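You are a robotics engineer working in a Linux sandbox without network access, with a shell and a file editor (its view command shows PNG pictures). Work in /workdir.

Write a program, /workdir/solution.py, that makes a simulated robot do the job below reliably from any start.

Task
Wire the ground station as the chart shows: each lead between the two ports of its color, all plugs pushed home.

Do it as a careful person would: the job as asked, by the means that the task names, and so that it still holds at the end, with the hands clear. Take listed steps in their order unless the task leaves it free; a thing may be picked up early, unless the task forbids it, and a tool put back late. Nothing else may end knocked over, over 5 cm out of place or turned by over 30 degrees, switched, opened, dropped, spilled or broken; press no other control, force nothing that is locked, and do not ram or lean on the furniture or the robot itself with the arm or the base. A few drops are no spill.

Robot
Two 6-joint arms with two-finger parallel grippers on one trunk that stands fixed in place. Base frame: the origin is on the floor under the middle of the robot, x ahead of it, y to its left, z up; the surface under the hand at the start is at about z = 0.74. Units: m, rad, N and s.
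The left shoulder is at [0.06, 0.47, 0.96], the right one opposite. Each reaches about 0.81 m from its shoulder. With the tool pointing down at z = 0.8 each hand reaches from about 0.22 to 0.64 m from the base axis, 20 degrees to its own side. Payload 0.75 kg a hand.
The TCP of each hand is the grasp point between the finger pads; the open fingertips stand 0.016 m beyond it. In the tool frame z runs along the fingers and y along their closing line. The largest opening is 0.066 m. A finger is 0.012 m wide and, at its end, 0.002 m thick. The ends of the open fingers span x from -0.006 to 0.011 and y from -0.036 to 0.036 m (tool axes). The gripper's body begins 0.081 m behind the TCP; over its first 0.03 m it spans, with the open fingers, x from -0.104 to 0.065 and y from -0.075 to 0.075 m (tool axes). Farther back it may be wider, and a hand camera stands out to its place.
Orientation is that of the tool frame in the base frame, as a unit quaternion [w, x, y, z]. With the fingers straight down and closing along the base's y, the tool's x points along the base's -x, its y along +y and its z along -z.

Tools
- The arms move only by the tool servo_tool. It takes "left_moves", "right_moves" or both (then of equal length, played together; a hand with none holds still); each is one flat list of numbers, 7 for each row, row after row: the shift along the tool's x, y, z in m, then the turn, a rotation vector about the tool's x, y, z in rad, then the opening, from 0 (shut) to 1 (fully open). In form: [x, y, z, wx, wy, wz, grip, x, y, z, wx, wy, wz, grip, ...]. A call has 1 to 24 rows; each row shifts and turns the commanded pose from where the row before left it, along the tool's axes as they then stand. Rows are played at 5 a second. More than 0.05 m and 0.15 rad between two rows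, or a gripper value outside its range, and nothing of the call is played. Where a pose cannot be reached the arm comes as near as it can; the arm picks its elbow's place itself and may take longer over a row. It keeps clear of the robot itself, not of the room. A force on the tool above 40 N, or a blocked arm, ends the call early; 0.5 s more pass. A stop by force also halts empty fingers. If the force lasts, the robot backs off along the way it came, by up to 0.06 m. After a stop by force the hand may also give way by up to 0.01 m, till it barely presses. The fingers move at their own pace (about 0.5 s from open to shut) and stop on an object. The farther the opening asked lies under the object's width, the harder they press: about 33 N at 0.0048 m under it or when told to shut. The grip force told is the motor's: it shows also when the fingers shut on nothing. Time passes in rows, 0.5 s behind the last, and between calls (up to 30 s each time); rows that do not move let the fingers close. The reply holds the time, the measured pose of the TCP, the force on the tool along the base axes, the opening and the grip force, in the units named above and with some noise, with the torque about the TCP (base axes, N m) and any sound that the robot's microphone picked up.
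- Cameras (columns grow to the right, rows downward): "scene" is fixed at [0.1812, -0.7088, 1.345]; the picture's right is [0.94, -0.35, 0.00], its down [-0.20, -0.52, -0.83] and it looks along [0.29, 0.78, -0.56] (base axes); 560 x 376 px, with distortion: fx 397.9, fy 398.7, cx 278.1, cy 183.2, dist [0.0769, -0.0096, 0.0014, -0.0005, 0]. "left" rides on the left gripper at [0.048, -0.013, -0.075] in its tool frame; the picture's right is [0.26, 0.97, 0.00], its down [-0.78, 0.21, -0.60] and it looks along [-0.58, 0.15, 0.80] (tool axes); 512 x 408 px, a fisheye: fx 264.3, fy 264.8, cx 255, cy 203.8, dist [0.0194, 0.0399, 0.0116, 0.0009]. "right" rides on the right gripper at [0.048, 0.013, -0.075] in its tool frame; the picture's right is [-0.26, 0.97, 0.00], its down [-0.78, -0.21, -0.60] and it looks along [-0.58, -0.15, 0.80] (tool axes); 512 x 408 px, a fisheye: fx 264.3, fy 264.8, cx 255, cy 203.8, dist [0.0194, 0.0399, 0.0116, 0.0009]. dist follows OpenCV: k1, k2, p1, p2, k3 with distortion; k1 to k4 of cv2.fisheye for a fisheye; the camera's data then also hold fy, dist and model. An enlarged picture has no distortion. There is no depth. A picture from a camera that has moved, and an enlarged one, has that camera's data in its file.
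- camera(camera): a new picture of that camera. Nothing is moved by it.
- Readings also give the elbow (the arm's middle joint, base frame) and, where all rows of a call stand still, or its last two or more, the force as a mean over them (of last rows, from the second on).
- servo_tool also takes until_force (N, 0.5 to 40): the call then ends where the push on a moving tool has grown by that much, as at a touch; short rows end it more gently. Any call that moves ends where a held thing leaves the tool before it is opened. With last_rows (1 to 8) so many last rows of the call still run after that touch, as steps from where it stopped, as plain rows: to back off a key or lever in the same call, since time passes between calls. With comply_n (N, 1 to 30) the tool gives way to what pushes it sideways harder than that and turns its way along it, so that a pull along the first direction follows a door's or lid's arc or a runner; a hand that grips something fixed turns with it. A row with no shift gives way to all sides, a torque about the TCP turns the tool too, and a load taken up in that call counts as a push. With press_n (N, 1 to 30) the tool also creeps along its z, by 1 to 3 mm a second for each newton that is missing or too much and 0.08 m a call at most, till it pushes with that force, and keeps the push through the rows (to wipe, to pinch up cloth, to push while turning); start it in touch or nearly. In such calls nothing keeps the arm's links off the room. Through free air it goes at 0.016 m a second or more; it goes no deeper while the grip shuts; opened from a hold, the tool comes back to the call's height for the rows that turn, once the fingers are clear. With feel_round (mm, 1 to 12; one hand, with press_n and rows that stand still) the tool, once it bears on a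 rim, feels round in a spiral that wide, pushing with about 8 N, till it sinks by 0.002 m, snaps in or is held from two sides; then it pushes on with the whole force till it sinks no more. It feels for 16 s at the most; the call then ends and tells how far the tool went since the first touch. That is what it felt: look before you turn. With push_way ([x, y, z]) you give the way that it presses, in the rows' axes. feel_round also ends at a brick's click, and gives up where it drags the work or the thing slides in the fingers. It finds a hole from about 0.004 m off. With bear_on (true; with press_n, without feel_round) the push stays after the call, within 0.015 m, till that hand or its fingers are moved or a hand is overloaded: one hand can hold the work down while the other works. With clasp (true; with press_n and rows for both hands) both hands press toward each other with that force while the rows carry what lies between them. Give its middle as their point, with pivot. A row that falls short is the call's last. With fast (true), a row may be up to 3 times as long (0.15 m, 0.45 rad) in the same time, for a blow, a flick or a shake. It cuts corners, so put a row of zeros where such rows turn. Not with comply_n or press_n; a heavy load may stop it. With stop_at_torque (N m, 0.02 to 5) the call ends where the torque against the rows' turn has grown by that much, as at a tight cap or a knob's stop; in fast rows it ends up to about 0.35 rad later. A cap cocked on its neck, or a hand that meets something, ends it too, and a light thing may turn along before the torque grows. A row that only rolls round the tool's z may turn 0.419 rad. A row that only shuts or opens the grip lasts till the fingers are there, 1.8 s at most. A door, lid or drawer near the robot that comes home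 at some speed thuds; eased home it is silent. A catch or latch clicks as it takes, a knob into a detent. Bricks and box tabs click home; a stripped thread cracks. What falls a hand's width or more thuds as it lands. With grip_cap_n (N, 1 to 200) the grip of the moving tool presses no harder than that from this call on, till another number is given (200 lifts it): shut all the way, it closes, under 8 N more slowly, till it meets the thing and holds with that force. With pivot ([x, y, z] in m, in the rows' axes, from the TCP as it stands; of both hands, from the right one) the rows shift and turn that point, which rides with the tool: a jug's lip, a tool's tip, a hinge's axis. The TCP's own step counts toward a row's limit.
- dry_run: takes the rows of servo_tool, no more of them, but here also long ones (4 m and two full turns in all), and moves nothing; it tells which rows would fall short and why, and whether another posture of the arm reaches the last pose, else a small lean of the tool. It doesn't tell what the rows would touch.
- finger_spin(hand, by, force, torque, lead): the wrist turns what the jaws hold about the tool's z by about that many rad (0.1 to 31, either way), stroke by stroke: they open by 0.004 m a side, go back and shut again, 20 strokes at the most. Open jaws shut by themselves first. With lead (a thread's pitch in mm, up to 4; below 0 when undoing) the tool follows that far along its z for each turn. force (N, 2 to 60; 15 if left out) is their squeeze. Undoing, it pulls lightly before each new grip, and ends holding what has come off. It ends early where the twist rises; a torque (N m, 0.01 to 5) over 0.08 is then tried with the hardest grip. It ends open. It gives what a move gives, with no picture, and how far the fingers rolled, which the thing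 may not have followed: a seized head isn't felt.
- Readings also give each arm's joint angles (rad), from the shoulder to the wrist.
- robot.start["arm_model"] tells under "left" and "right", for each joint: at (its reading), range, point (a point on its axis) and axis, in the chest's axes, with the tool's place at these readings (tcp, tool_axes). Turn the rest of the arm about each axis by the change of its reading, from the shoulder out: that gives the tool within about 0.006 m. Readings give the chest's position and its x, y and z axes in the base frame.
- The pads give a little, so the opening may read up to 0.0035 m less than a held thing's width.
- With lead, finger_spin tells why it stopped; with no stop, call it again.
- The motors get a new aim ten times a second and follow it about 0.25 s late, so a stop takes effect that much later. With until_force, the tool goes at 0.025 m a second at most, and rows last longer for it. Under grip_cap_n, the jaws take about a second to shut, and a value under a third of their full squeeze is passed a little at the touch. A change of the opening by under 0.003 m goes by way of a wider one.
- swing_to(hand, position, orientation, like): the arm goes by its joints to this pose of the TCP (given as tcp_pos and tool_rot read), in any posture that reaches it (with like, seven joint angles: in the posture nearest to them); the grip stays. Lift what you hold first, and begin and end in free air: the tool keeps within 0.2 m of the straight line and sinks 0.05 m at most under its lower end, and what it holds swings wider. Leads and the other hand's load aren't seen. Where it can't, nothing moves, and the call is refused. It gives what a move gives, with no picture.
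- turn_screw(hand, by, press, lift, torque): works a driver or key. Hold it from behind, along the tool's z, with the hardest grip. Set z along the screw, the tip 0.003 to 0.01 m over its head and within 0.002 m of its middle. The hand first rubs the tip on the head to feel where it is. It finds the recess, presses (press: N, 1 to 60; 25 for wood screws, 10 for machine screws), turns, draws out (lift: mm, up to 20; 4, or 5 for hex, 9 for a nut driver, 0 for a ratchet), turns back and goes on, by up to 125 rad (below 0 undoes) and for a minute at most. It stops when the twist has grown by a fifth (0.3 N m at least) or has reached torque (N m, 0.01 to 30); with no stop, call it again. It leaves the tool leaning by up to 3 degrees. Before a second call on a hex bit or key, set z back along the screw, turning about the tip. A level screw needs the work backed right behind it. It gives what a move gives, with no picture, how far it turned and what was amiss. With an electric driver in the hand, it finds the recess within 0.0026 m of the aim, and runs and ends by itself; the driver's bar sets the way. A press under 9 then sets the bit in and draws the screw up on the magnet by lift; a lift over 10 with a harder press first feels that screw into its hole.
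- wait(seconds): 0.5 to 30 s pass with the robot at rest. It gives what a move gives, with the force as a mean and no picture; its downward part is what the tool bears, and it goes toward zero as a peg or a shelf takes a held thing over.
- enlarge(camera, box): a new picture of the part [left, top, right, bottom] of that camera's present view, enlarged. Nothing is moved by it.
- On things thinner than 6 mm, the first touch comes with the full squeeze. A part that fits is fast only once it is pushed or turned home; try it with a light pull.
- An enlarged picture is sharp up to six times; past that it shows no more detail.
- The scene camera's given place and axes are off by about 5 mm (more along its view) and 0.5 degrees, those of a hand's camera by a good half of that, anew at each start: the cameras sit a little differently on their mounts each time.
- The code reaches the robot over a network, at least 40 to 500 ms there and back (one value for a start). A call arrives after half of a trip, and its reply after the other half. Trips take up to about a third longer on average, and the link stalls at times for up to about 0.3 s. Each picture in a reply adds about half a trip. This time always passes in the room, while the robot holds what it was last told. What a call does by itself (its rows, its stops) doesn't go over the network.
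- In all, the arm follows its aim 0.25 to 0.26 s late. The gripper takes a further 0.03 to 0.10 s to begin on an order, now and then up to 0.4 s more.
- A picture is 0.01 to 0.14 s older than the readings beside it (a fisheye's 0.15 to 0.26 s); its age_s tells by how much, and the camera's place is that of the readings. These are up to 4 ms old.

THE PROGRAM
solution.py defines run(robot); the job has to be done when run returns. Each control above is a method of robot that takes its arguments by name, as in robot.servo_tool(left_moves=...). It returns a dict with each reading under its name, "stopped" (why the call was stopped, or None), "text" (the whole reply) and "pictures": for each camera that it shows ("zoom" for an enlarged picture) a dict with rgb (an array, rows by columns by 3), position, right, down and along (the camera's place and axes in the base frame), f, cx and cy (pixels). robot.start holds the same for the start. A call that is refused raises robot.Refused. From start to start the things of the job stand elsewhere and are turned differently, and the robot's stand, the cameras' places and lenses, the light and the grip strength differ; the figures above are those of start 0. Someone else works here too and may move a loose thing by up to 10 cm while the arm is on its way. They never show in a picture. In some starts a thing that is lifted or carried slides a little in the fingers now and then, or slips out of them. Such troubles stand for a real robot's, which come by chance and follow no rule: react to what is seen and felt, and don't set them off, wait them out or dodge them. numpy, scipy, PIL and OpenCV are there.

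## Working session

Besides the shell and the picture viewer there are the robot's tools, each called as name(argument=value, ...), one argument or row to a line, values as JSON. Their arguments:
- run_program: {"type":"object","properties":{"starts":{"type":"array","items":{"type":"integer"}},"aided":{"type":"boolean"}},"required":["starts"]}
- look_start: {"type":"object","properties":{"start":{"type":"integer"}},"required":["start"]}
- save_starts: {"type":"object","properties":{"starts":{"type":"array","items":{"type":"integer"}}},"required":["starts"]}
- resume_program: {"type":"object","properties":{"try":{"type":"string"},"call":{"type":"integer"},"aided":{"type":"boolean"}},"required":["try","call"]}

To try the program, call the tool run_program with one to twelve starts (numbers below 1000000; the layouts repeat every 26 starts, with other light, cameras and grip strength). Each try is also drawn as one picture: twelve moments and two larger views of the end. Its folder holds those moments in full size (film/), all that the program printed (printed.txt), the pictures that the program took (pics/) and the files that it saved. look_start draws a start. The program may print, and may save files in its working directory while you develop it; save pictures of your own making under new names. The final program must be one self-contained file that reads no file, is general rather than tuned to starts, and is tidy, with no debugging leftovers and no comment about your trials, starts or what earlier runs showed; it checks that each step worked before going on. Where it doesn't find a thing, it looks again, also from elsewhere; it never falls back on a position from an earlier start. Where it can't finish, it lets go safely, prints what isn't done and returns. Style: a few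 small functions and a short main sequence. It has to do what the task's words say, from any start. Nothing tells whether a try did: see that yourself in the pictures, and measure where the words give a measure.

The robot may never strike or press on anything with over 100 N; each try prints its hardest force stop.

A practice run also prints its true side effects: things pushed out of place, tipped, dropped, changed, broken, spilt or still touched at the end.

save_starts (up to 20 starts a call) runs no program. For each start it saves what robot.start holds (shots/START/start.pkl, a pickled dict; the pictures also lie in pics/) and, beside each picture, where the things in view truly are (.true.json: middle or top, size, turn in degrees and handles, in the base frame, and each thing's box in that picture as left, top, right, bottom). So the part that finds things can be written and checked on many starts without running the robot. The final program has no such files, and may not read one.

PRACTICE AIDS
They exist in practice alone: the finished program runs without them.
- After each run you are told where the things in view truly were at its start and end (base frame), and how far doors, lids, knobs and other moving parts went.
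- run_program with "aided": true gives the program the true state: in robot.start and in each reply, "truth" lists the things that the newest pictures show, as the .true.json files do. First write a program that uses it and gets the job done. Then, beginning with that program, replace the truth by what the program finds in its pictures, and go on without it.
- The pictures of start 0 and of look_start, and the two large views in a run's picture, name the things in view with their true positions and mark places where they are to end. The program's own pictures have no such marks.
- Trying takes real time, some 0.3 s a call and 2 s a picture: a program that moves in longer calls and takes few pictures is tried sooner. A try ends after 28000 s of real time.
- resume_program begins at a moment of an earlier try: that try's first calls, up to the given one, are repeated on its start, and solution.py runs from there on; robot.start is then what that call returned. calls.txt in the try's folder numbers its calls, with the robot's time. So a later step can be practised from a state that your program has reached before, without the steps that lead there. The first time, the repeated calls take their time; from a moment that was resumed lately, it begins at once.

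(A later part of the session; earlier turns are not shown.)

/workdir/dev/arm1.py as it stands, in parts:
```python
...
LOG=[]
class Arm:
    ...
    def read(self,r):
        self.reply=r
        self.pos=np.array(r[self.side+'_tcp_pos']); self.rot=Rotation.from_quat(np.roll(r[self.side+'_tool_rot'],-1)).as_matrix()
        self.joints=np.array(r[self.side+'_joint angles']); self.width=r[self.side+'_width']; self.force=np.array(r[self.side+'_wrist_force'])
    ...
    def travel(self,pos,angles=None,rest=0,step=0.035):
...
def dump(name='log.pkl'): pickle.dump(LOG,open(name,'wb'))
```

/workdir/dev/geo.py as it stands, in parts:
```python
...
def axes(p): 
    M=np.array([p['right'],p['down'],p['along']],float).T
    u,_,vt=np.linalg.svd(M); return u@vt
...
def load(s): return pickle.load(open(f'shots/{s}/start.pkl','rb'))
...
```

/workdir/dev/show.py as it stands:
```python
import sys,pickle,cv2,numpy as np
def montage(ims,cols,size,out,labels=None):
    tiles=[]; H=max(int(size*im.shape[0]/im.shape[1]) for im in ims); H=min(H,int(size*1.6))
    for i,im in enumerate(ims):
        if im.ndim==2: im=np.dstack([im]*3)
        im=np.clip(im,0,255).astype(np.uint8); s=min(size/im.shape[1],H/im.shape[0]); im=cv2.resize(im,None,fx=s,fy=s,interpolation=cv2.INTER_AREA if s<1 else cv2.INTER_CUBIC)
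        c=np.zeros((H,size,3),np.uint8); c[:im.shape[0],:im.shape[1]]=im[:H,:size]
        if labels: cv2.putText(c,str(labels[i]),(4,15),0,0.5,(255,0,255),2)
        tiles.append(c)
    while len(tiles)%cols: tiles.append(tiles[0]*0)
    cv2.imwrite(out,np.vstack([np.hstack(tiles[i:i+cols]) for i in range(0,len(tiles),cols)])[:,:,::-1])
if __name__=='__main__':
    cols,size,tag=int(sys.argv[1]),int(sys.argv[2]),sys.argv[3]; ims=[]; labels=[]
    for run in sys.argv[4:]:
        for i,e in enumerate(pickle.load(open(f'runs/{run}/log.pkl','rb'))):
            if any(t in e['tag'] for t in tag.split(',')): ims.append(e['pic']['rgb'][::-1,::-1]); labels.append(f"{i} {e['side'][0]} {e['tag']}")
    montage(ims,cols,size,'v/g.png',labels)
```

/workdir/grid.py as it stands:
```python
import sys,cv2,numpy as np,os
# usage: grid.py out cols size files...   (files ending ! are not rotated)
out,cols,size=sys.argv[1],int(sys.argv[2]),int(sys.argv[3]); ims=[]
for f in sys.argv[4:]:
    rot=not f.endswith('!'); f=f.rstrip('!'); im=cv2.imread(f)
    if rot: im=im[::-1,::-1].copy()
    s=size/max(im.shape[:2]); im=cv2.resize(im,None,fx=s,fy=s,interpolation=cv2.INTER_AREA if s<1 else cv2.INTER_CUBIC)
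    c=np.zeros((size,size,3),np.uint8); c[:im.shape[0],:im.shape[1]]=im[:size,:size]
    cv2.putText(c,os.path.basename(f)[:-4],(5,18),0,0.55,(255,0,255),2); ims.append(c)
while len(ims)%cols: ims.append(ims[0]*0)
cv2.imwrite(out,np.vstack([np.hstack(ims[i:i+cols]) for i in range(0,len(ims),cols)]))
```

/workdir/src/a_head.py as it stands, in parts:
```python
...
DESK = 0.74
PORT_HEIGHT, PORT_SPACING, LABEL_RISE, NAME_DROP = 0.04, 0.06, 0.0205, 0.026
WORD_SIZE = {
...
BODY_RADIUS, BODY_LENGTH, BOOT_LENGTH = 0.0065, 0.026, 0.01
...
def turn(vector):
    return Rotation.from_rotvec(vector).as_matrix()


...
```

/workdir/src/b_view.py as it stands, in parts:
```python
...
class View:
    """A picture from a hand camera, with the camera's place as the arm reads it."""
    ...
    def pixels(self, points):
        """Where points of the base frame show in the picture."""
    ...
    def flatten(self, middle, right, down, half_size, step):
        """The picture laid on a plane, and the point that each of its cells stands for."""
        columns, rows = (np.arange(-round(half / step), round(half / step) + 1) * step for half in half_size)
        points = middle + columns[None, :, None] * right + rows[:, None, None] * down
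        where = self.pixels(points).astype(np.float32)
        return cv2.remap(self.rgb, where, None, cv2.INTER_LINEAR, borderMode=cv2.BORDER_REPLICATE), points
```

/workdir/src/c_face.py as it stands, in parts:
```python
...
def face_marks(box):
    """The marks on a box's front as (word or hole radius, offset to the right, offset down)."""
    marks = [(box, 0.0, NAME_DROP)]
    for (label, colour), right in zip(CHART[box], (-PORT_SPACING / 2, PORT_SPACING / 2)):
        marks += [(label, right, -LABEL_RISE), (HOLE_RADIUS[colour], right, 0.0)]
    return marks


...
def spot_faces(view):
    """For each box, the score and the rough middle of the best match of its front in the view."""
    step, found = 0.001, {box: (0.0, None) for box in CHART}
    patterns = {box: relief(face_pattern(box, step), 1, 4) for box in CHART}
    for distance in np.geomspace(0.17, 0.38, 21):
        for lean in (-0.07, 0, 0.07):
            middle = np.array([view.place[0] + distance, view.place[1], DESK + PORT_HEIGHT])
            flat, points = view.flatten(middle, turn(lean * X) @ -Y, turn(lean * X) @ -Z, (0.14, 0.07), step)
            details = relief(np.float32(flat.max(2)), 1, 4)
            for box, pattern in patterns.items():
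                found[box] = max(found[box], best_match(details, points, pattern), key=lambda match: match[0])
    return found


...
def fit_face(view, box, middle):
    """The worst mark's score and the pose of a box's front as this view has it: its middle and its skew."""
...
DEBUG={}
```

View /workdir/v/g.png

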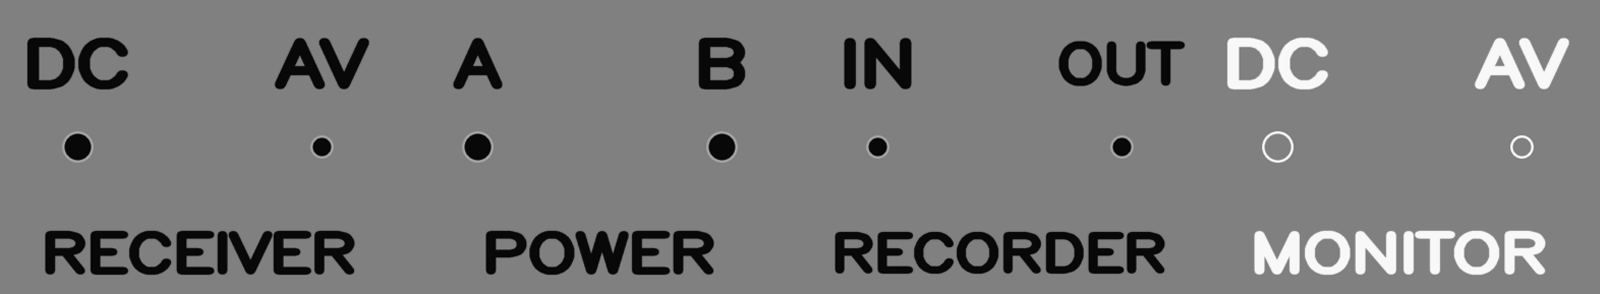

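```bash
cd /workdir && sed -i 's/np.geomspace(0.17, 0.38, 21)/np.geomspace(0.14, 0.38, 26)/' src/c_face.py && cat > dev/f3.py <<'E'
import sys,pickle,time; sys.path.insert(0,'dev')
exec(''.join(open(f'src/{n}.py').read() for n in ('a_head','b_view','c_face')))
np.set_printoptions(precision=2,suppress=True,linewidth=200)
BY={'RECEIVER':0.24,'POWER':0.085,'RECORDER':-0.07,'MONITOR':-0.24}
OBS={b:[] for b in BY}
for run,off in (('010_start0',0),('010_start1',0),('010_start18',-0.1),('010_start20',0.1)):
    log=pickle.load(open(f'runs/{run}/log.pkl','rb'))
    for e in log:
        if not e['tag'].startswith('face'): continue
        box=[b for b in BY if abs(BY[b]-float(e['tag'].split()[1]))<1e-3][0]
        v=View(e['pic']); s,p=spot_faces(v)[box]; sc,m,F=fit_face(v,box,p)
        true=e['pos']+F.T@(m-e['pos'])
        print(run[4:],e['side'][0],box[:4],e['tag'].split()[2],f'{s:.2f}',np.array(DEBUG['scores']),'E',np.degrees(Rotation.from_matrix(F).as_rotvec()).round(1),'err',((true-[0.53,BY[box]+off,0.78])*1000).round(1),'res %.1f'%np.abs(DEBUG['res']).max())
        if sc>0.5: OBS[box].append((v,DEBUG['seen'],np.r_[m,Rotation.from_matrix(F).as_rotvec()]))
for box,obs in OBS.items():
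    base=np.array([(0,-r,-d) for _,r,d in face_marks(box)])
    def res(x):
        o=base.copy(); o[[0,1,3],1:]+=x[:6].reshape(3,2)/1000
        return np.concatenate([(v.pixels(p[:3]+o@turn(p[3:]).T)-seen).ravel() for (v,seen,_),p in zip(obs,x[6:].reshape(-1,6))])
    r=least_squares(res,np.r_[np.zeros(6),np.ravel([o[2] for o in obs])],loss='soft_l1',f_scale=0.5,x_scale='jac')
    print(box,len(obs),'dy,dz mm of name, left, right',r.x[:6].reshape(3,2).tolist().__repr__() if 0 else r.x[:6],'sd',np.sqrt(np.diag(np.linalg.inv(r.jac.T@r.jac)))[:6]*res(r.x).std()*1.6,'rms',res(r.x).std())
E
python3 dev/f3.py
```

```text
start0 l RECE 0.42 0.70 [0.88 0.93 0.96 0.88 0.94] E [-1.1  2.   0.9] err [-0.6  1.3  2.9] res 0.4
start0 l RECE 0.46 0.67 [0.88 0.89 0.97 0.89 0.95] E [-1.   1.3  1.5] err [-0.7  0.7  1. ] res 0.3
start0 l RECE 0.44 0.69 [0.87 0.92 0.96 0.87 0.95] E [-0.8  1.3  0.4] err [-1.4  4.7  0.5] res 0.4
start0 l POWE 0.42 0.82 [0.82 0.91 0.92 0.93 0.93] E [-1.2  1.8 -0.5] err [-0.9  4.1  1.3] res 0.3
start0 l POWE 0.46 0.73 [0.82 0.9  0.88 0.93 0.93] E [-1.5  1.4 -0.5] err [-1.6  2.8  0.2] res 0.4
start0 l POWE 0.44 0.86 [0.82 0.91 0.93 0.92 0.93] E [-1.   2.8  0.2] err [-1.4  3.8  1.4] res 0.4
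start0 r MONI 0.42 0.66 [0.72 0.93 0.91 0.87 0.91] E [2.4 0.9 2.8] err [-7.5  4.3  3.4] res 0.4
start0 r MONI 0.46 0.65 [0.71 0.78 0.85 0.86 0.9 ] E [2.5 0.2 2.9] err [-5.9  5.   3.2] res 0.4
start0 r MONI 0.44 0.66 [0.71 0.79 0.88 0.88 0.92] E [2.  3.3 1. ] err [-12.7   8.8  -0.7] res 0.4
start0 r RECO 0.42 0.64 [0.75 0.9  0.86 0.94 0.87] E [ 1.9  0.  -0.1] err [-6.3  8.4  4. ] res 0.3
start0 r RECO 0.46 0.63 [0.7  0.69 0.72 0.94 0.87] E [ 1.7 -0.9 -0. ] err [-5.4  7.6  2.6] res 0.4
start0 r RECO 0.44 0.60 [0.68 0.78 0.65 0.93 0.87] E [2.1 1.5 0.6] err [-10.6   9.8   1.3] res 1.2
start1 l RECE 0.42 0.78 [0.89 0.94 0.98 0.88 0.97] E [-0.7  2.4 -0.8] err [-1.6  7.  -1.6] res 0.3
start1 l RECE 0.46 0.73 [0.89 0.89 0.97 0.88 0.97] E [-0.8  1.9 -1. ] err [-1.5  6.7 -2.7] res 0.5
start1 l RECE 0.44 0.66 [0.89 0.94 0.98 0.88 0.97] E [ 0.8  2.2 -0.4] err [-1.5 12.6 -4. ] res 0.6
start1 l POWE 0.42 0.89 [0.82 0.91 0.94 0.94 0.94] E [-0.7  3.  -1.8] err [-1.   7.6 -2.8] res 0.3
start1 l POWE 0.46 0.80 [0.81 0.9  0.92 0.94 0.94] E [-0.6  2.4 -1. ] err [-0.9  5.5 -4.1] res 0.4
start1 l POWE 0.44 0.85 [0.82 0.91 0.94 0.93 0.94] E [ 0.7  2.8 -1.1] err [-0.1 10.7 -5.5] res 0.4
start1 r MONI 0.42 0.80 [0.74 0.94 0.9  0.88 0.84] E [1.7 1.1 2.9] err [-11.1   9.5   5.5] res 0.3
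start1 r MONI 0.46 0.83 [0.75 0.93 0.92 0.87 0.87] E [1.5 0.5 2.3] err [-9.9 10.7  4.8] res 0.3
start1 r MONI 0.44 0.78 [0.76 0.95 0.9  0.88 0.87] E [0.8 2.6 3.2] err [-17.2   8.7  -2. ] res 0.7
start1 r RECO 0.42 0.81 [0.8  0.9  0.87 0.93 0.87] E [1.2 0.5 1.5] err [-9.  10.7  5.4] res 0.2
start1 r RECO 0.46 0.77 [0.75 0.91 0.86 0.93 0.87] E [ 1.  -0.2  1.4] err [-8.4 10.3  4.4] res 0.4
start1 r RECO 0.44 0.75 [0.8  0.9  0.87 0.93 0.87] E [0.9 2.3 2.5] err [-13.5  11.6   2.1] res 0.5
start18 l RECE 0.42 0.78 [0.89 0.94 0.97 0.88 0.96] E [-0.2  1.5  0.5] err [-4.1  2.1  8.5] res 0.5
start18 l RECE 0.46 0.85 [0.87 0.93 0.98 0.88 0.96] E [-0.2  1.   0.8] err [-3.9  1.4  7.1] res 0.6
start18 l RECE 0.44 0.79 [0.87 0.93 0.97 0.87 0.97] E [-0.2  2.3  1.7] err [-6.   0.8  7.2] res 0.8
start18 l POWE 0.42 0.86 [0.81 0.91 0.94 0.93 0.94] E [0.  1.6 1. ] err [-3.4  2.7  7.1] res 0.3
start18 l POWE 0.46 0.88 [0.82 0.91 0.93 0.93 0.94] E [-0.1  0.9  0.7] err [-3.5  3.4  5.6] res 0.3
start18 l POWE 0.44 0.85 [0.81 0.91 0.94 0.93 0.94] E [-0.4  1.7 -0.8] err [-5.5  5.5  5.2] res 0.5
start18 r MONI 0.42 0.83 [0.78 0.94 0.91 0.87 0.86] E [ 4.8  2.1 -2. ] err [-6.4 -6.1  1.4] res 0.3
start18 r MONI 0.46 0.79 [0.77 0.93 0.92 0.87 0.88] E [ 4.8  1.3 -2.3] err [-4.9 -4.3  1.1] res 0.3
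start18 r MONI 0.44 0.78 [0.77 0.94 0.91 0.87 0.87] E [ 3.   2.9 -2.3] err [-10.5 -15.1  -4.4] res 0.6
start18 r RECO 0.42 0.76 [0.86 0.89 0.88 0.93 0.87] E [ 4.4  2.8 -2.5] err [-5.3 -4.1  0.9] res 0.3
start18 r RECO 0.46 0.74 [0.87 0.9  0.87 0.93 0.87] E [ 4.4  2.3 -3.1] err [-3.9 -2.3  0.4] res 0.3
start18 r RECO 0.44 0.80 [0.86 0.89 0.88 0.93 0.87] E [ 3.8  4.1 -1.2] err [ -8.  -10.7  -2.8] res 0.7
start18 r POWE 0.42 0.82 [0.81 0.91 0.94 0.93 0.94] E [ 4.1  3.7 -3.3] err [-2.3 -0.8  3.5] res 0.3
start18 r POWE 0.46 0.83 [0.81 0.91 0.94 0.93 0.94] E [ 4.1  3.3 -3.6] err [-1.2 -0.3  3. ] res 0.4
start18 r POWE 0.44 0.86 [0.82 0.9  0.94 0.92 0.94] E [ 3.4  4.9 -5.8] err [-3.2 -0.1 -1.2] res 0.7
start20 l RECE 0.42 0.67 [0.86 0.93 0.97 0.88 0.95] E [ 0.4  1.2 -1.7] err [ 0.5 -1.2 -0.8] res 0.5
start20 l RECE 0.46 0.70 [0.87 0.91 0.97 0.88 0.96] E [ 0.4  1.  -2. ] err [ 0.5 -1.  -1.8] res 0.3
start20 l RECE 0.44 0.66 [0.86 0.92 0.97 0.86 0.96] E [0.8 3.  1.4] err [ 0.4 -7.2  1.6] res 0.7
start20 l POWE 0.42 0.81 [0.82 0.91 0.94 0.93 0.93] E [ 0.2  0.7 -2.6] err [ 1.1  2.  -0.6] res 0.3
start20 l POWE 0.46 0.77 [0.81 0.9  0.92 0.93 0.93] E [ 0.6  0.4 -1.2] err [ 1.  -1.2 -1.8] res 0.5
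start20 l POWE 0.44 0.78 [0.82 0.91 0.93 0.92 0.94] E [ 0.5  1.3 -2.9] err [ 0.9  0.5 -0. ] res 0.5
start20 l RECO 0.42 0.77 [0.88 0.9  0.87 0.93 0.86] E [ 0.7  1.1 -0.2] err [ 1.  -3.6  1.2] res 0.5
start20 l RECO 0.46 0.78 [0.87 0.9  0.87 0.93 0.87] E [ 0.5  0.8 -1.3] err [ 1.  -1.7 -0.5] res 0.4
start20 l RECO 0.44 0.73 [0.86 0.9  0.87 0.93 0.87] E [ 0.4  1.7 -2.5] err [ 0.5 -0.9  1.9] res 0.4
start20 r MONI 0.42 0.87 [0.74 0.93 0.94 0.87 0.91] E [-0.3  1.1  2.9] err [-3.5 -1.2  1.2] res 0.3
start20 r MONI 0.46 0.78 [0.73 0.91 0.95 0.87 0.92] E [-0.6  0.9  2.7] err [-3.5 -0.3 -0.2] res 0.4
start20 r MONI 0.44 0.85 [0.73 0.91 0.94 0.85 0.91] E [-0.7  1.2  2. ] err [-2.   2.8  1.4] res 0.5
start20 r RECO 0.42 0.78 [0.86 0.9  0.88 0.94 0.87] E [-0.7  1.5  1.6] err [-3.6  2.1  3.4] res 0.4
start20 r RECO 0.46 0.64 [0.8  0.91 0.88 0.93 0.83] E [-0.8  0.6  1.3] err [-4.   2.7  0.8] res 0.6
start20 r RECO 0.44 0.71 [0.88 0.9  0.88 0.94 0.87] E [-0.8  2.1  0.3] err [-3.1  5.5  4.2] res 0.5
RECEIVER 12 dy,dz mm of name, left, right [-0.21 -0.2   0.07  0.16 -0.    0.31] sd [0.04 0.1  0.07 0.04 0.04 0.05] rms 0.12178749413206606
POWER 15 dy,dz mm of name, left, right [ 0.27 -0.27  0.1   0.05  0.08  0.01] sd [0.03 0.09 0.06 0.04 0.04 0.04] rms 0.11746735025545524
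RECORDER 15 dy,dz mm of name, left, right [-0.07 -0.32  0.04  0.14  0.04  0.29] sd [0.03 0.11 0.05 0.05 0.07 0.05] rms 0.1441292077385207
MONITOR 12 dy,dz mm of name, left, right [ 0.06 -0.2  -0.21  0.23 -0.07  0.21] sd [0.03 0.08 0.03 0.04 0.06 0.03] rms 0.09523986367236101
```

```bash
cd /workdir && sed -i 's/0.04, 0.06, 0.0205, 0.026/0.04, 0.06, 0.0207, 0.0263/' src/a_head.py && cat > dev/p1.py <<'E'
import sys,pickle,time; sys.path.insert(0,'dev')
exec(''.join(open(f'src/{n}.py').read() for n in ('a_head','b_view','c_face')))
from show import montage
ims=[];lab=[]
for s in range(26):
    st=pickle.load(open(f'shots/{s}/start.pkl','rb'))
    for side in ('left','right'):
        v=View(st['pictures'][side])
        flat,pts=v.flatten(np.array([0.36,v.place[1],0.7465]),-Y,-X,(0.22,0.13),0.001)
        hsv=cv2.cvtColor(np.float32(flat)/255,cv2.COLOR_RGB2HSV).reshape(-1,3)
        hsv=hsv[hsv[:,2]>0.2]
        H,_,_=np.histogram2d(hsv[:,1],(hsv[:,0]+30)%360,bins=(100,280),range=((0,1),(0,280)))
        im=np.clip(np.log1p(H)*60,0,255)[::-1]; im=np.dstack([im]*3); im[:,30::30,0]=120; im[::20,:,1]=90
        ims.append(im); lab.append(f'{s}{side[0]}')
montage(ims,6,300,'v/g.png',lab)
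E
python3 dev/p1.py
```

```text
(no output)
```

View /workdir/v/g.png

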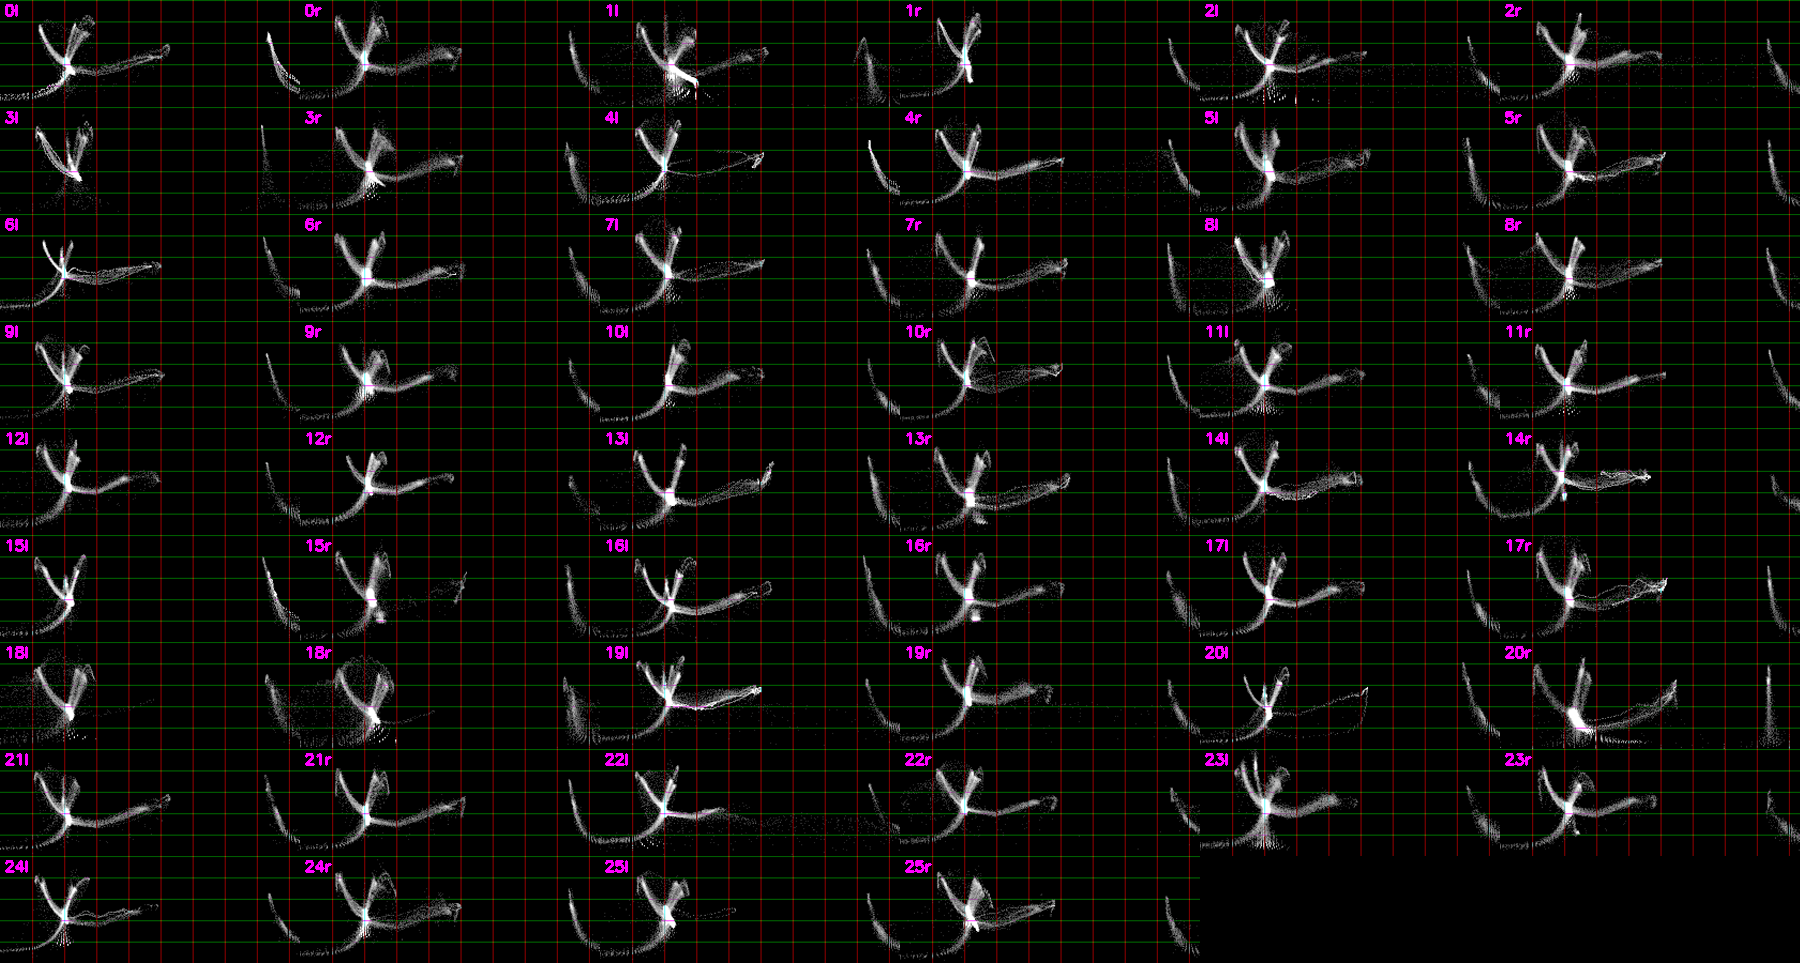

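```bash
cd /workdir && cat > dev/e8.py <<'E'
def run(robot):
    L,R=Arm(robot,'left'),Arm(robot,'right')
    L.travel([0.28,0.4,1.0],(0,0,0))
    R.opening=0.024
    for h,p in ((0,0),(60,0),(60,30),(-30,30)):
        R.travel([0.36,-0.2,0.84],(h,p,0),rest=3)
        s=robot.start['pictures']['scene']
        M=np.array([s['right'],s['down'],s['along']]); X=M@(R.pos+[0,0,0.06]-s['position']); uv=X[:2]/X[2]*s['f']+[s['cx'],s['cy']]
        r=robot.enlarge(camera='scene',box=[int(uv[0]-100),int(uv[1]-100),int(uv[0]+100),min(376,int(uv[1]+100))])
        LOG.append(dict(tag='hand',side='scene',pic=r['pictures']['zoom'],pos=R.pos,rot=R.rot))
    print(robot.start['arm_model'])
    dump()
E
cat dev/arm1.py dev/e8.py > solution.py
```

```text
(no output)
```

run_program(
  starts=[0],
)

```text
start 0: the program ran to its end; ended at 14 s after 9 calls; force stops 0; side effects: none; picture: runs/011_start0/film.png
truly, at the start (base frame, m): red lead middle [0.43, 0.129, 0.744]; red plug middle [0.488, 0.363, 0.746], turned 177.0 degrees; red plug middle [0.369, -0.104, 0.746], turned 178.0 degrees; blue lead middle [0.315, -0.03, 0.743]; blue plug middle [0.33, 0.217, 0.746], turned 177.0 degrees; blue plug middle [0.303, -0.277, 0.746], turned 177.0 degrees; yellow lead middle [0.439, -0.002, 0.743]; yellow plug middle [0.417, 0.247, 0.746], turned -179.0 degrees; yellow plug middle [0.458, -0.251, 0.746], turned -176.0 degrees; green lead middle [0.284, 0.059, 0.743]; green plug middle [0.311, 0.308, 0.746], turned 174.0 degrees; green plug middle [0.256, -0.189, 0.746], turned 174.0 degrees; blue stick end middle [0.395, 0.415, 0.759], turned -90.0 degrees; blue stick end middle [0.445, 0.415, 0.759], turned -90.0 degrees; peg block middle [0.42,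 0.415, 0.747], turned -90.0 degrees; wiring chart middle [0.706, 0.129, 0.923], turned -89.0 degrees
truly, at the end (base frame, m): red lead middle [0.43, 0.129, 0.744]; red plug middle [0.488, 0.363, 0.746], turned 177.0 degrees; red plug middle [0.369, -0.104, 0.746], turned 178.0 degrees; blue lead middle [0.315, -0.03, 0.743]; blue plug middle [0.33, 0.217, 0.746], turned 177.0 degrees; blue plug middle [0.303, -0.277, 0.746], turned 177.0 degrees; yellow lead middle [0.439, -0.002, 0.743]; yellow plug middle [0.417, 0.247, 0.746], turned -179.0 degrees; yellow plug middle [0.458, -0.251, 0.746], turned -176.0 degrees; green lead middle [0.284, 0.059, 0.743]; green plug middle [0.311, 0.308, 0.746], turned 174.0 degrees; green plug middle [0.256, -0.189, 0.746], turned 174.0 degrees; blue stick end middle [0.395, 0.415, 0.759], turned -90.0 degrees; stick gimbal middle [0.38, 0.485, 0.762], turned -90.0 degrees; peg block middle [0.42, 0.415, 0.747], turned -90.0 degrees; blue stick end middle [0.445, 0.415, 0.759], turned -90.0 degrees
{'left': {'at': [0.74718, 0.29426, 0.0, 1.42768, 0.00157, 1.44077, 0.74246], 'range': [[-3.05433, 3.05433], [-1.81514, 1.22173], [0.0, 0.0], [0.03491, 3.10669], [-3.05433, 3.05433], [-1.8326, 2.19911], [-3.05433, 3.05433]], 'point': [[0.06, 0.47, -0.048], [0.06, 0.47, 0.0], [0.06, 0.47, 0.0], [0.1656, 0.3721, 0.2698], [0.3107, 0.2378, 0.2397], [0.3832, 0.1706, 0.2247], [0.3815, 0.172, 0.1199]], 'axis': [[0.0, 0.0, -1.0], [0.6795, 0.7336, 0.0], [0.0, 0.0, 0.0], [0.6795, 0.7336, 0.0], [-0.7253, 0.6718, 0.1505], [0.6794, 0.7338, -0.0015], [0.0165, -0.0133, 0.9998]], 'slides': [False, False, False, False, False, False, False], 'tcp': [0.38, 0.1733, 0.025], 'tool_axes': [[-0.9999, 0.0035, 0.0158], [0.0037, 0.9999, 0.0132], [-0.0157, 0.0133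, -0.9998]]}, 'right': {'at': [0.91316, 0.32865, 0.0, 1.37724, 0.00087, 1.45648, 0.90617], 'range': [[-3.05433, 3.05433], [-1.81514, 1.22173], [0.0, 0.0], [0.03491, 3.10669], [-3.05433, 3.05433], [-1.8326, 2.19911], [-3.05433, 3.05433]], 'point': [[0.06, -0.47, -0.0481], [0.06, -0.47, 0.0], [0.06, -0.47, 0.0], [0.1536, -0.3488, 0.2647], [0.2748, -0.1919, 0.2378], [0.3354, -0.1135, 0.2243], [0.334, -0.1152, 0.1196]], 'axis': [[0.0, 0.0, 1.0], [-0.7914, 0.6113, 0.0], [0.0, 0.0, 0.0], [-0.7914, 0.6113, 0.0], [0.6057, 0.7842, -0.1347], [-0.7913, 0.6114, 0.0009], [-0.0133, -0.0159, -0.9998]], 'slides': [False, False, False, False, False, False, False], 'tcp': [0.3328, -0.1167, 0.0246], 'tool_axes': [[-0.9999, -0.0059, 0.0126], [-0.0061, 0.9999, -0.0158], [-0.0125, -0.0159, -0.9998]]}}
```

```bash
cd /workdir && cat > dev/h1.py <<'E'
import sys,pickle,time; sys.path.insert(0,'dev')
exec(''.join(open(f'src/{n}.py').read() for n in ('a_head','b_view')))
from show import montage
ims=[]
H=np.array([(x,s*y,z) for s in (1,-1) for x,y,z in ((-0.006,0.014,0.016),(0.011,0.014,0.016),(-0.02,0.05,-0.04),(0.02,0.05,-0.04),(-0.104,0.055,-0.081),(0.065,0.055,-0.081),(0,0.075,-0.081))])
for e in pickle.load(open('runs/011_start0/log.pkl','rb')):
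    v=View(e['pic']); im=np.clip((v.rgb/255)**0.5*255,0,255).astype(np.uint8).copy()
    for p in v.pixels(e['pos']+H@e['rot'].T): cv2.circle(im,tuple(np.rint(p).astype(int)),3,(255,0,255),-1)
    ims.append(im)
montage(ims,4,480,'v/g.png')
E
python3 dev/h1.py
```

```text
(no output)
```

View /workdir/v/g.png

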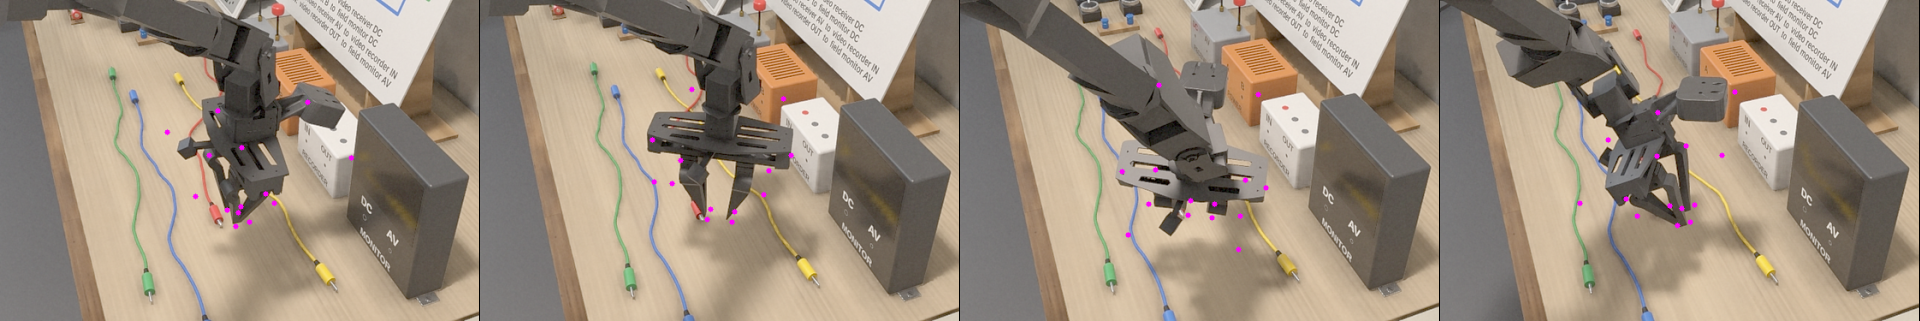

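```bash
cd /workdir && cat > src/d_leads.py <<'E'

# ---------------------------------------------------------------- the leads

@dataclass
class Spot:
    """A place to take hold of a lead: a plug's body or a bit of its cable."""
    colour: str
    centre: np.ndarray
    axis: np.ndarray
    crowd: float = 0.0  # how much of other leads lies where the fingers come down


def colour_mask(rgb, colour):
    hue, saturation, value = cv2.split(cv2.cvtColor(np.float32(rgb) / 255, cv2.COLOR_RGB2HSV))
    middle, spread, least = TINT[colour]
    return np.uint8((np.abs((hue - middle + 180) % 360 - 180) < spread) & (saturation > least) & (value > 0.12))


def disc(diameter):
    return cv2.getStructuringElement(cv2.MORPH_ELLIPSE, (int(diameter) | 1,) * 2)


def long_axis(points):
    return np.linalg.svd(points - points.mean(0), full_matrices=False)[2][0]


class DeskMap:
    """What a view shows of the leads that lie on a patch of the desk."""
    STEP = 0.001

    def __init__(self, view, middle, half_size):
        self.view = view
        self.rgb, self.points = view.flatten(np.r_[middle[:2], DESK + BODY_RADIUS], X, Y, half_size, self.STEP)
        where = view.pixels(self.points)
        inside = ((where > 0) & (where < np.array(view.rgb.shape[1::-1]) - 1)).all(2)
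        self.masks = {colour: colour_mask(self.rgb, colour) & inside for colour in TINT}
        self.brightness = np.float32(self.rgb.max(2))

    def around(self, layer, spot, along, across):
        """The mean of a layer over a rectangle that is given in a spot's own axes."""
        u, v = np.meshgrid(np.arange(*along, self.STEP), np.arange(*across, self.STEP))
        places = spot.centre + u[..., None] * spot.axis + v[..., None] * np.cross(Z, spot.axis)
        cells = np.float32((places - self.points[0, 0])[..., :2] / self.STEP)
        return cv2.remap(np.float32(layer), cells, None, cv2.INTER_LINEAR, borderMode=cv2.BORDER_REPLICATE)

    def crowd(self, spot):
        others = sum(mask for colour, mask in self.masks.items() if colour != spot.colour)
        return self.around(others, spot, (-0.016, 0.012), (-0.018, 0.018)).mean()

    def rear_score(self, spot):
        """How clearly a dark boot, with the cable behind it, follows on the rear of a body."""
        body = np.median(self.around(self.brightness, spot, (-0.008, 0.008), (-0.004, 0.004)))
        boot = np.percentile(self.around(self.brightness, spot, (-0.024, -0.014), (-0.005, 0.005)), 15)
        cable = self.around(self.masks[spot.colour], spot, (-0.045, -0.028), (-0.016, 0.016)).max(0).mean()
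        return (1 - boot / body) * min(1, 0.4 + cable)

    def plugs(self):
        found = []
        for colour, mask in self.masks.items():
            bodies = cv2.morphologyEx(cv2.morphologyEx(mask, cv2.MORPH_CLOSE, disc(3)), cv2.MORPH_OPEN, disc(7))
            count, labels = cv2.connectedComponents(bodies)
            for points in (self.points[labels == label] for label in range(1, count)):
                if 130 < len(points) < 900:
                    ends = [Spot(colour, points.mean(0), way * long_axis(points)) for way in (1, -1)]
                    plug = max(ends, key=self.rear_score)
                    plug.score, plug.area = self.rear_score(plug), len(points)
                    plug.crowd = self.crowd(plug)
                    found.append(plug)
        return found

E
python3 - <<'E'
s=open('/workdir/src/a_head.py').read()
s=s.replace('''
X, Y, Z''','''
# The leads' colours: hue and its spread in degrees, and the least saturation.
TINT = {"red": (358, 16, 0.5), "yellow": (54, 15, 0.58), "green": (128, 42, 0.3), "blue": (222, 28, 0.35)}

X, Y, Z''')
open('/workdir/src/a_head.py','w').write(s)
E
cat > dev/p2.py <<'E'
import sys,pickle,time; sys.path.insert(0,'dev')
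exec(''.join(open(f'src/{n}.py').read() for n in ('a_head','b_view','c_face','d_leads')))
from show import montage
ims=[];lab=[]
COL={'red':(255,0,0),'yellow':(255,255,0),'green':(0,255,0),'blue':(0,0,255)}
for run in ('010_start0','010_start1','010_start18','010_start20'):
    for e in pickle.load(open(f'runs/{run}/log.pkl','rb')):
        if not e['tag'].startswith('wide'): continue
        v=View(e['pic']); m=DeskMap(v,np.array([0.36,v.place[1]]),(0.2,0.3))
        im=m.rgb.copy()
        for c,k in m.masks.items(): im[k>0]=COL[c]
        im=np.ascontiguousarray(im.transpose(1,0,2)[::-1,::-1])
        for p in m.plugs():
            def px(q): q=(q-m.points[0,0])/m.STEP; return (int(im.shape[1]-1-q[1]),int(im.shape[0]-1-q[0]))
            cv2.arrowedLine(im,px(p.centre),px(p.centre+0.03*p.axis),(255,0,255),2); cv2.putText(im,f'{p.score:.2f} {p.area}',px(p.centre+[0.012,0.03,0]),0,0.5,(0,0,0),2)
        ims.append(im); lab.append(run[4:]+e['tag'])
montage(ims,4,500,'v/g.png',lab)
E
python3 dev/p2.py
```

```text
(no output)
```

View /workdir/v/g.png

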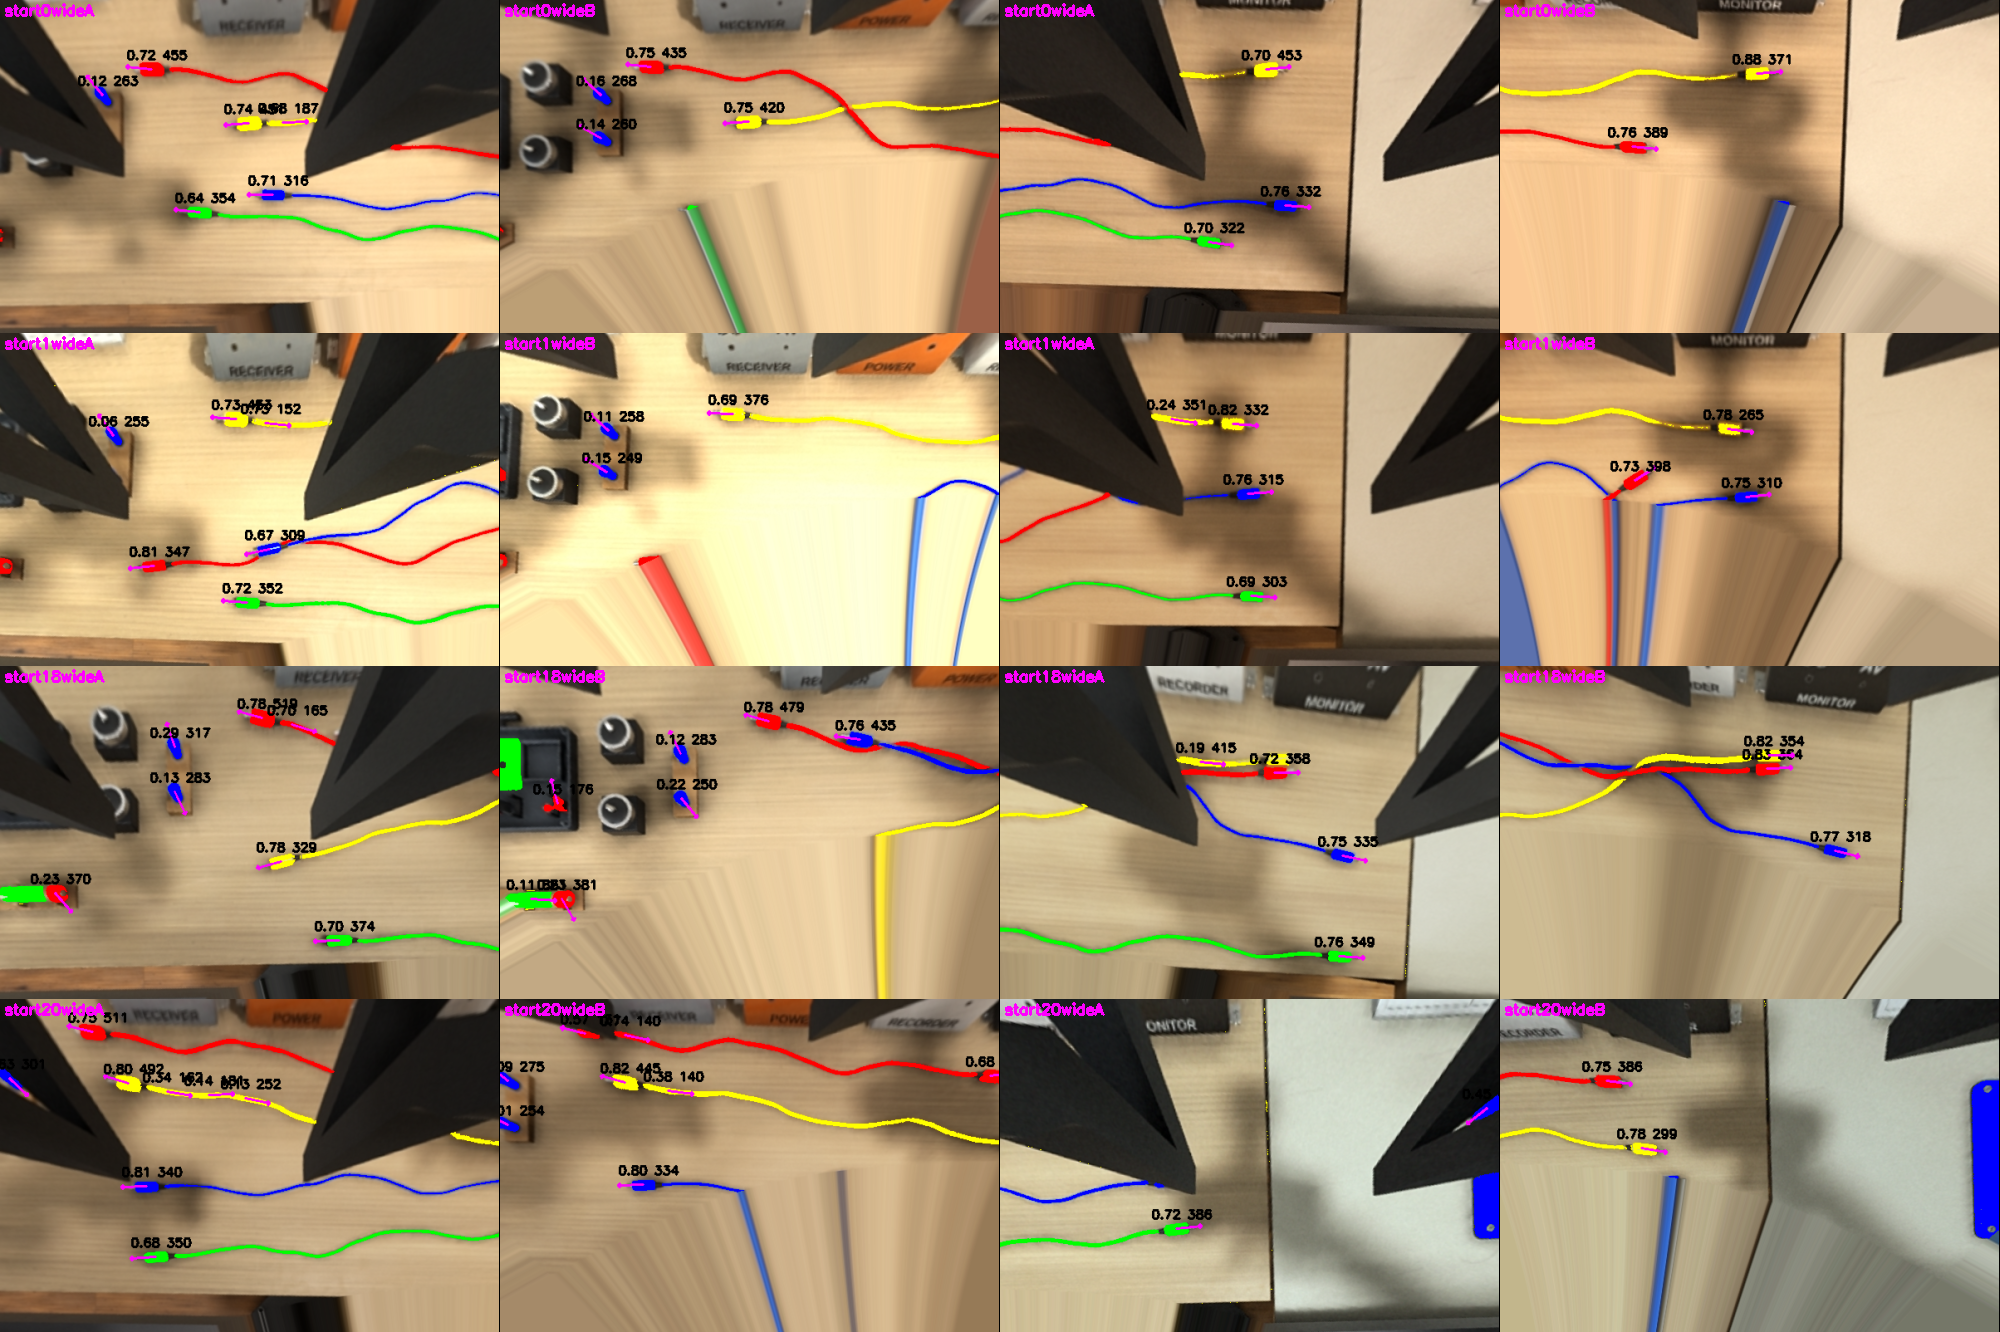

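```bash
cd /workdir && ls runs/007_start0/pics runs/008_start0/pics | grep png | tr '\n' ' '; python3 grid.py v/g.png 4 480 runs/005_start0/pics/{035_zoom,045_zoom}.png runs/007_start0/pics/{067_zoom,073_zoom}.png
cat > dev/ik.py <<'E'
import pickle,numpy as np
from scipy.spatial.transform import Rotation
np.set_printoptions(precision=2,suppress=True)
for e in pickle.load(open('runs/010_start18/log.pkl','rb'))[::3]:
    sh=np.array([0.06,0.47 if e['side']=='left' else -0.47,0.96])
    w=e['pos']-0.2*e['rot'][:,2]-sh; d=np.linalg.norm(w)
    dip=np.arccos(min(1,d/0.606))-np.arcsin(w[2]/d)
    fore=Rotation.from_euler('ZY',[np.arctan2(w[1],w[0]),dip+np.pi/2]).as_matrix()
    print(e['side'],round(d,3),Rotation.from_matrix(fore.T@e['rot']).as_euler('ZYZ'),e['joints'])
E
python3 dev/ik.py
```

```text
045_left.png 053_left.png 061_left.png 066_left.png 067_zoom.png 068_right.png 069_zoom.png 072_left.png 073_zoom.png 074_right.png 075_zoom.png 078_left.png 079_zoom.png 080_right.png 081_zoom.png 091_left.png 092_zoom.png 093_right.png 094_zoom.png 099_left.png 100_zoom.png 101_right.png 102_zoom.png left 0.364 [ 0.    1.25 -0.83] [ 0.84 -0.15  0.    2.05  0.    1.24  0.83]
right 0.386 [-0.19  1.06  0.81] [ 0.73 -0.04  0.    1.96 -0.19  1.04  0.81]
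left 0.473 [ 0.37  0.99 -1.27] [ 1.09  0.48  0.    1.54 -0.37  0.98  1.27]
left 0.41 [ 1.41  0.62 -2.15] [ 0.94  0.64  0.    1.85 -1.42  0.61  2.16]
left 0.512 [ 1.14  0.63 -2.06] [ 1.08  0.89  0.    1.32 -1.15  0.63  2.06]
right 0.471 [-0.38  0.99  1.28] [ 1.09  0.47  0.    1.56 -0.38  0.98  1.28]
right 0.278 [-2.37  0.51  2.82] [ 0.5   0.43  0.    2.39 -2.39  0.52  2.84]
right 0.387 [-1.52  0.58  2.23] [ 0.89  0.6   0.    1.95 -1.53  0.58  2.25]
right 0.487 [-1.26  0.59  2.18] [ 1.05  0.83  0.    1.47 -1.27  0.58  2.19]
```

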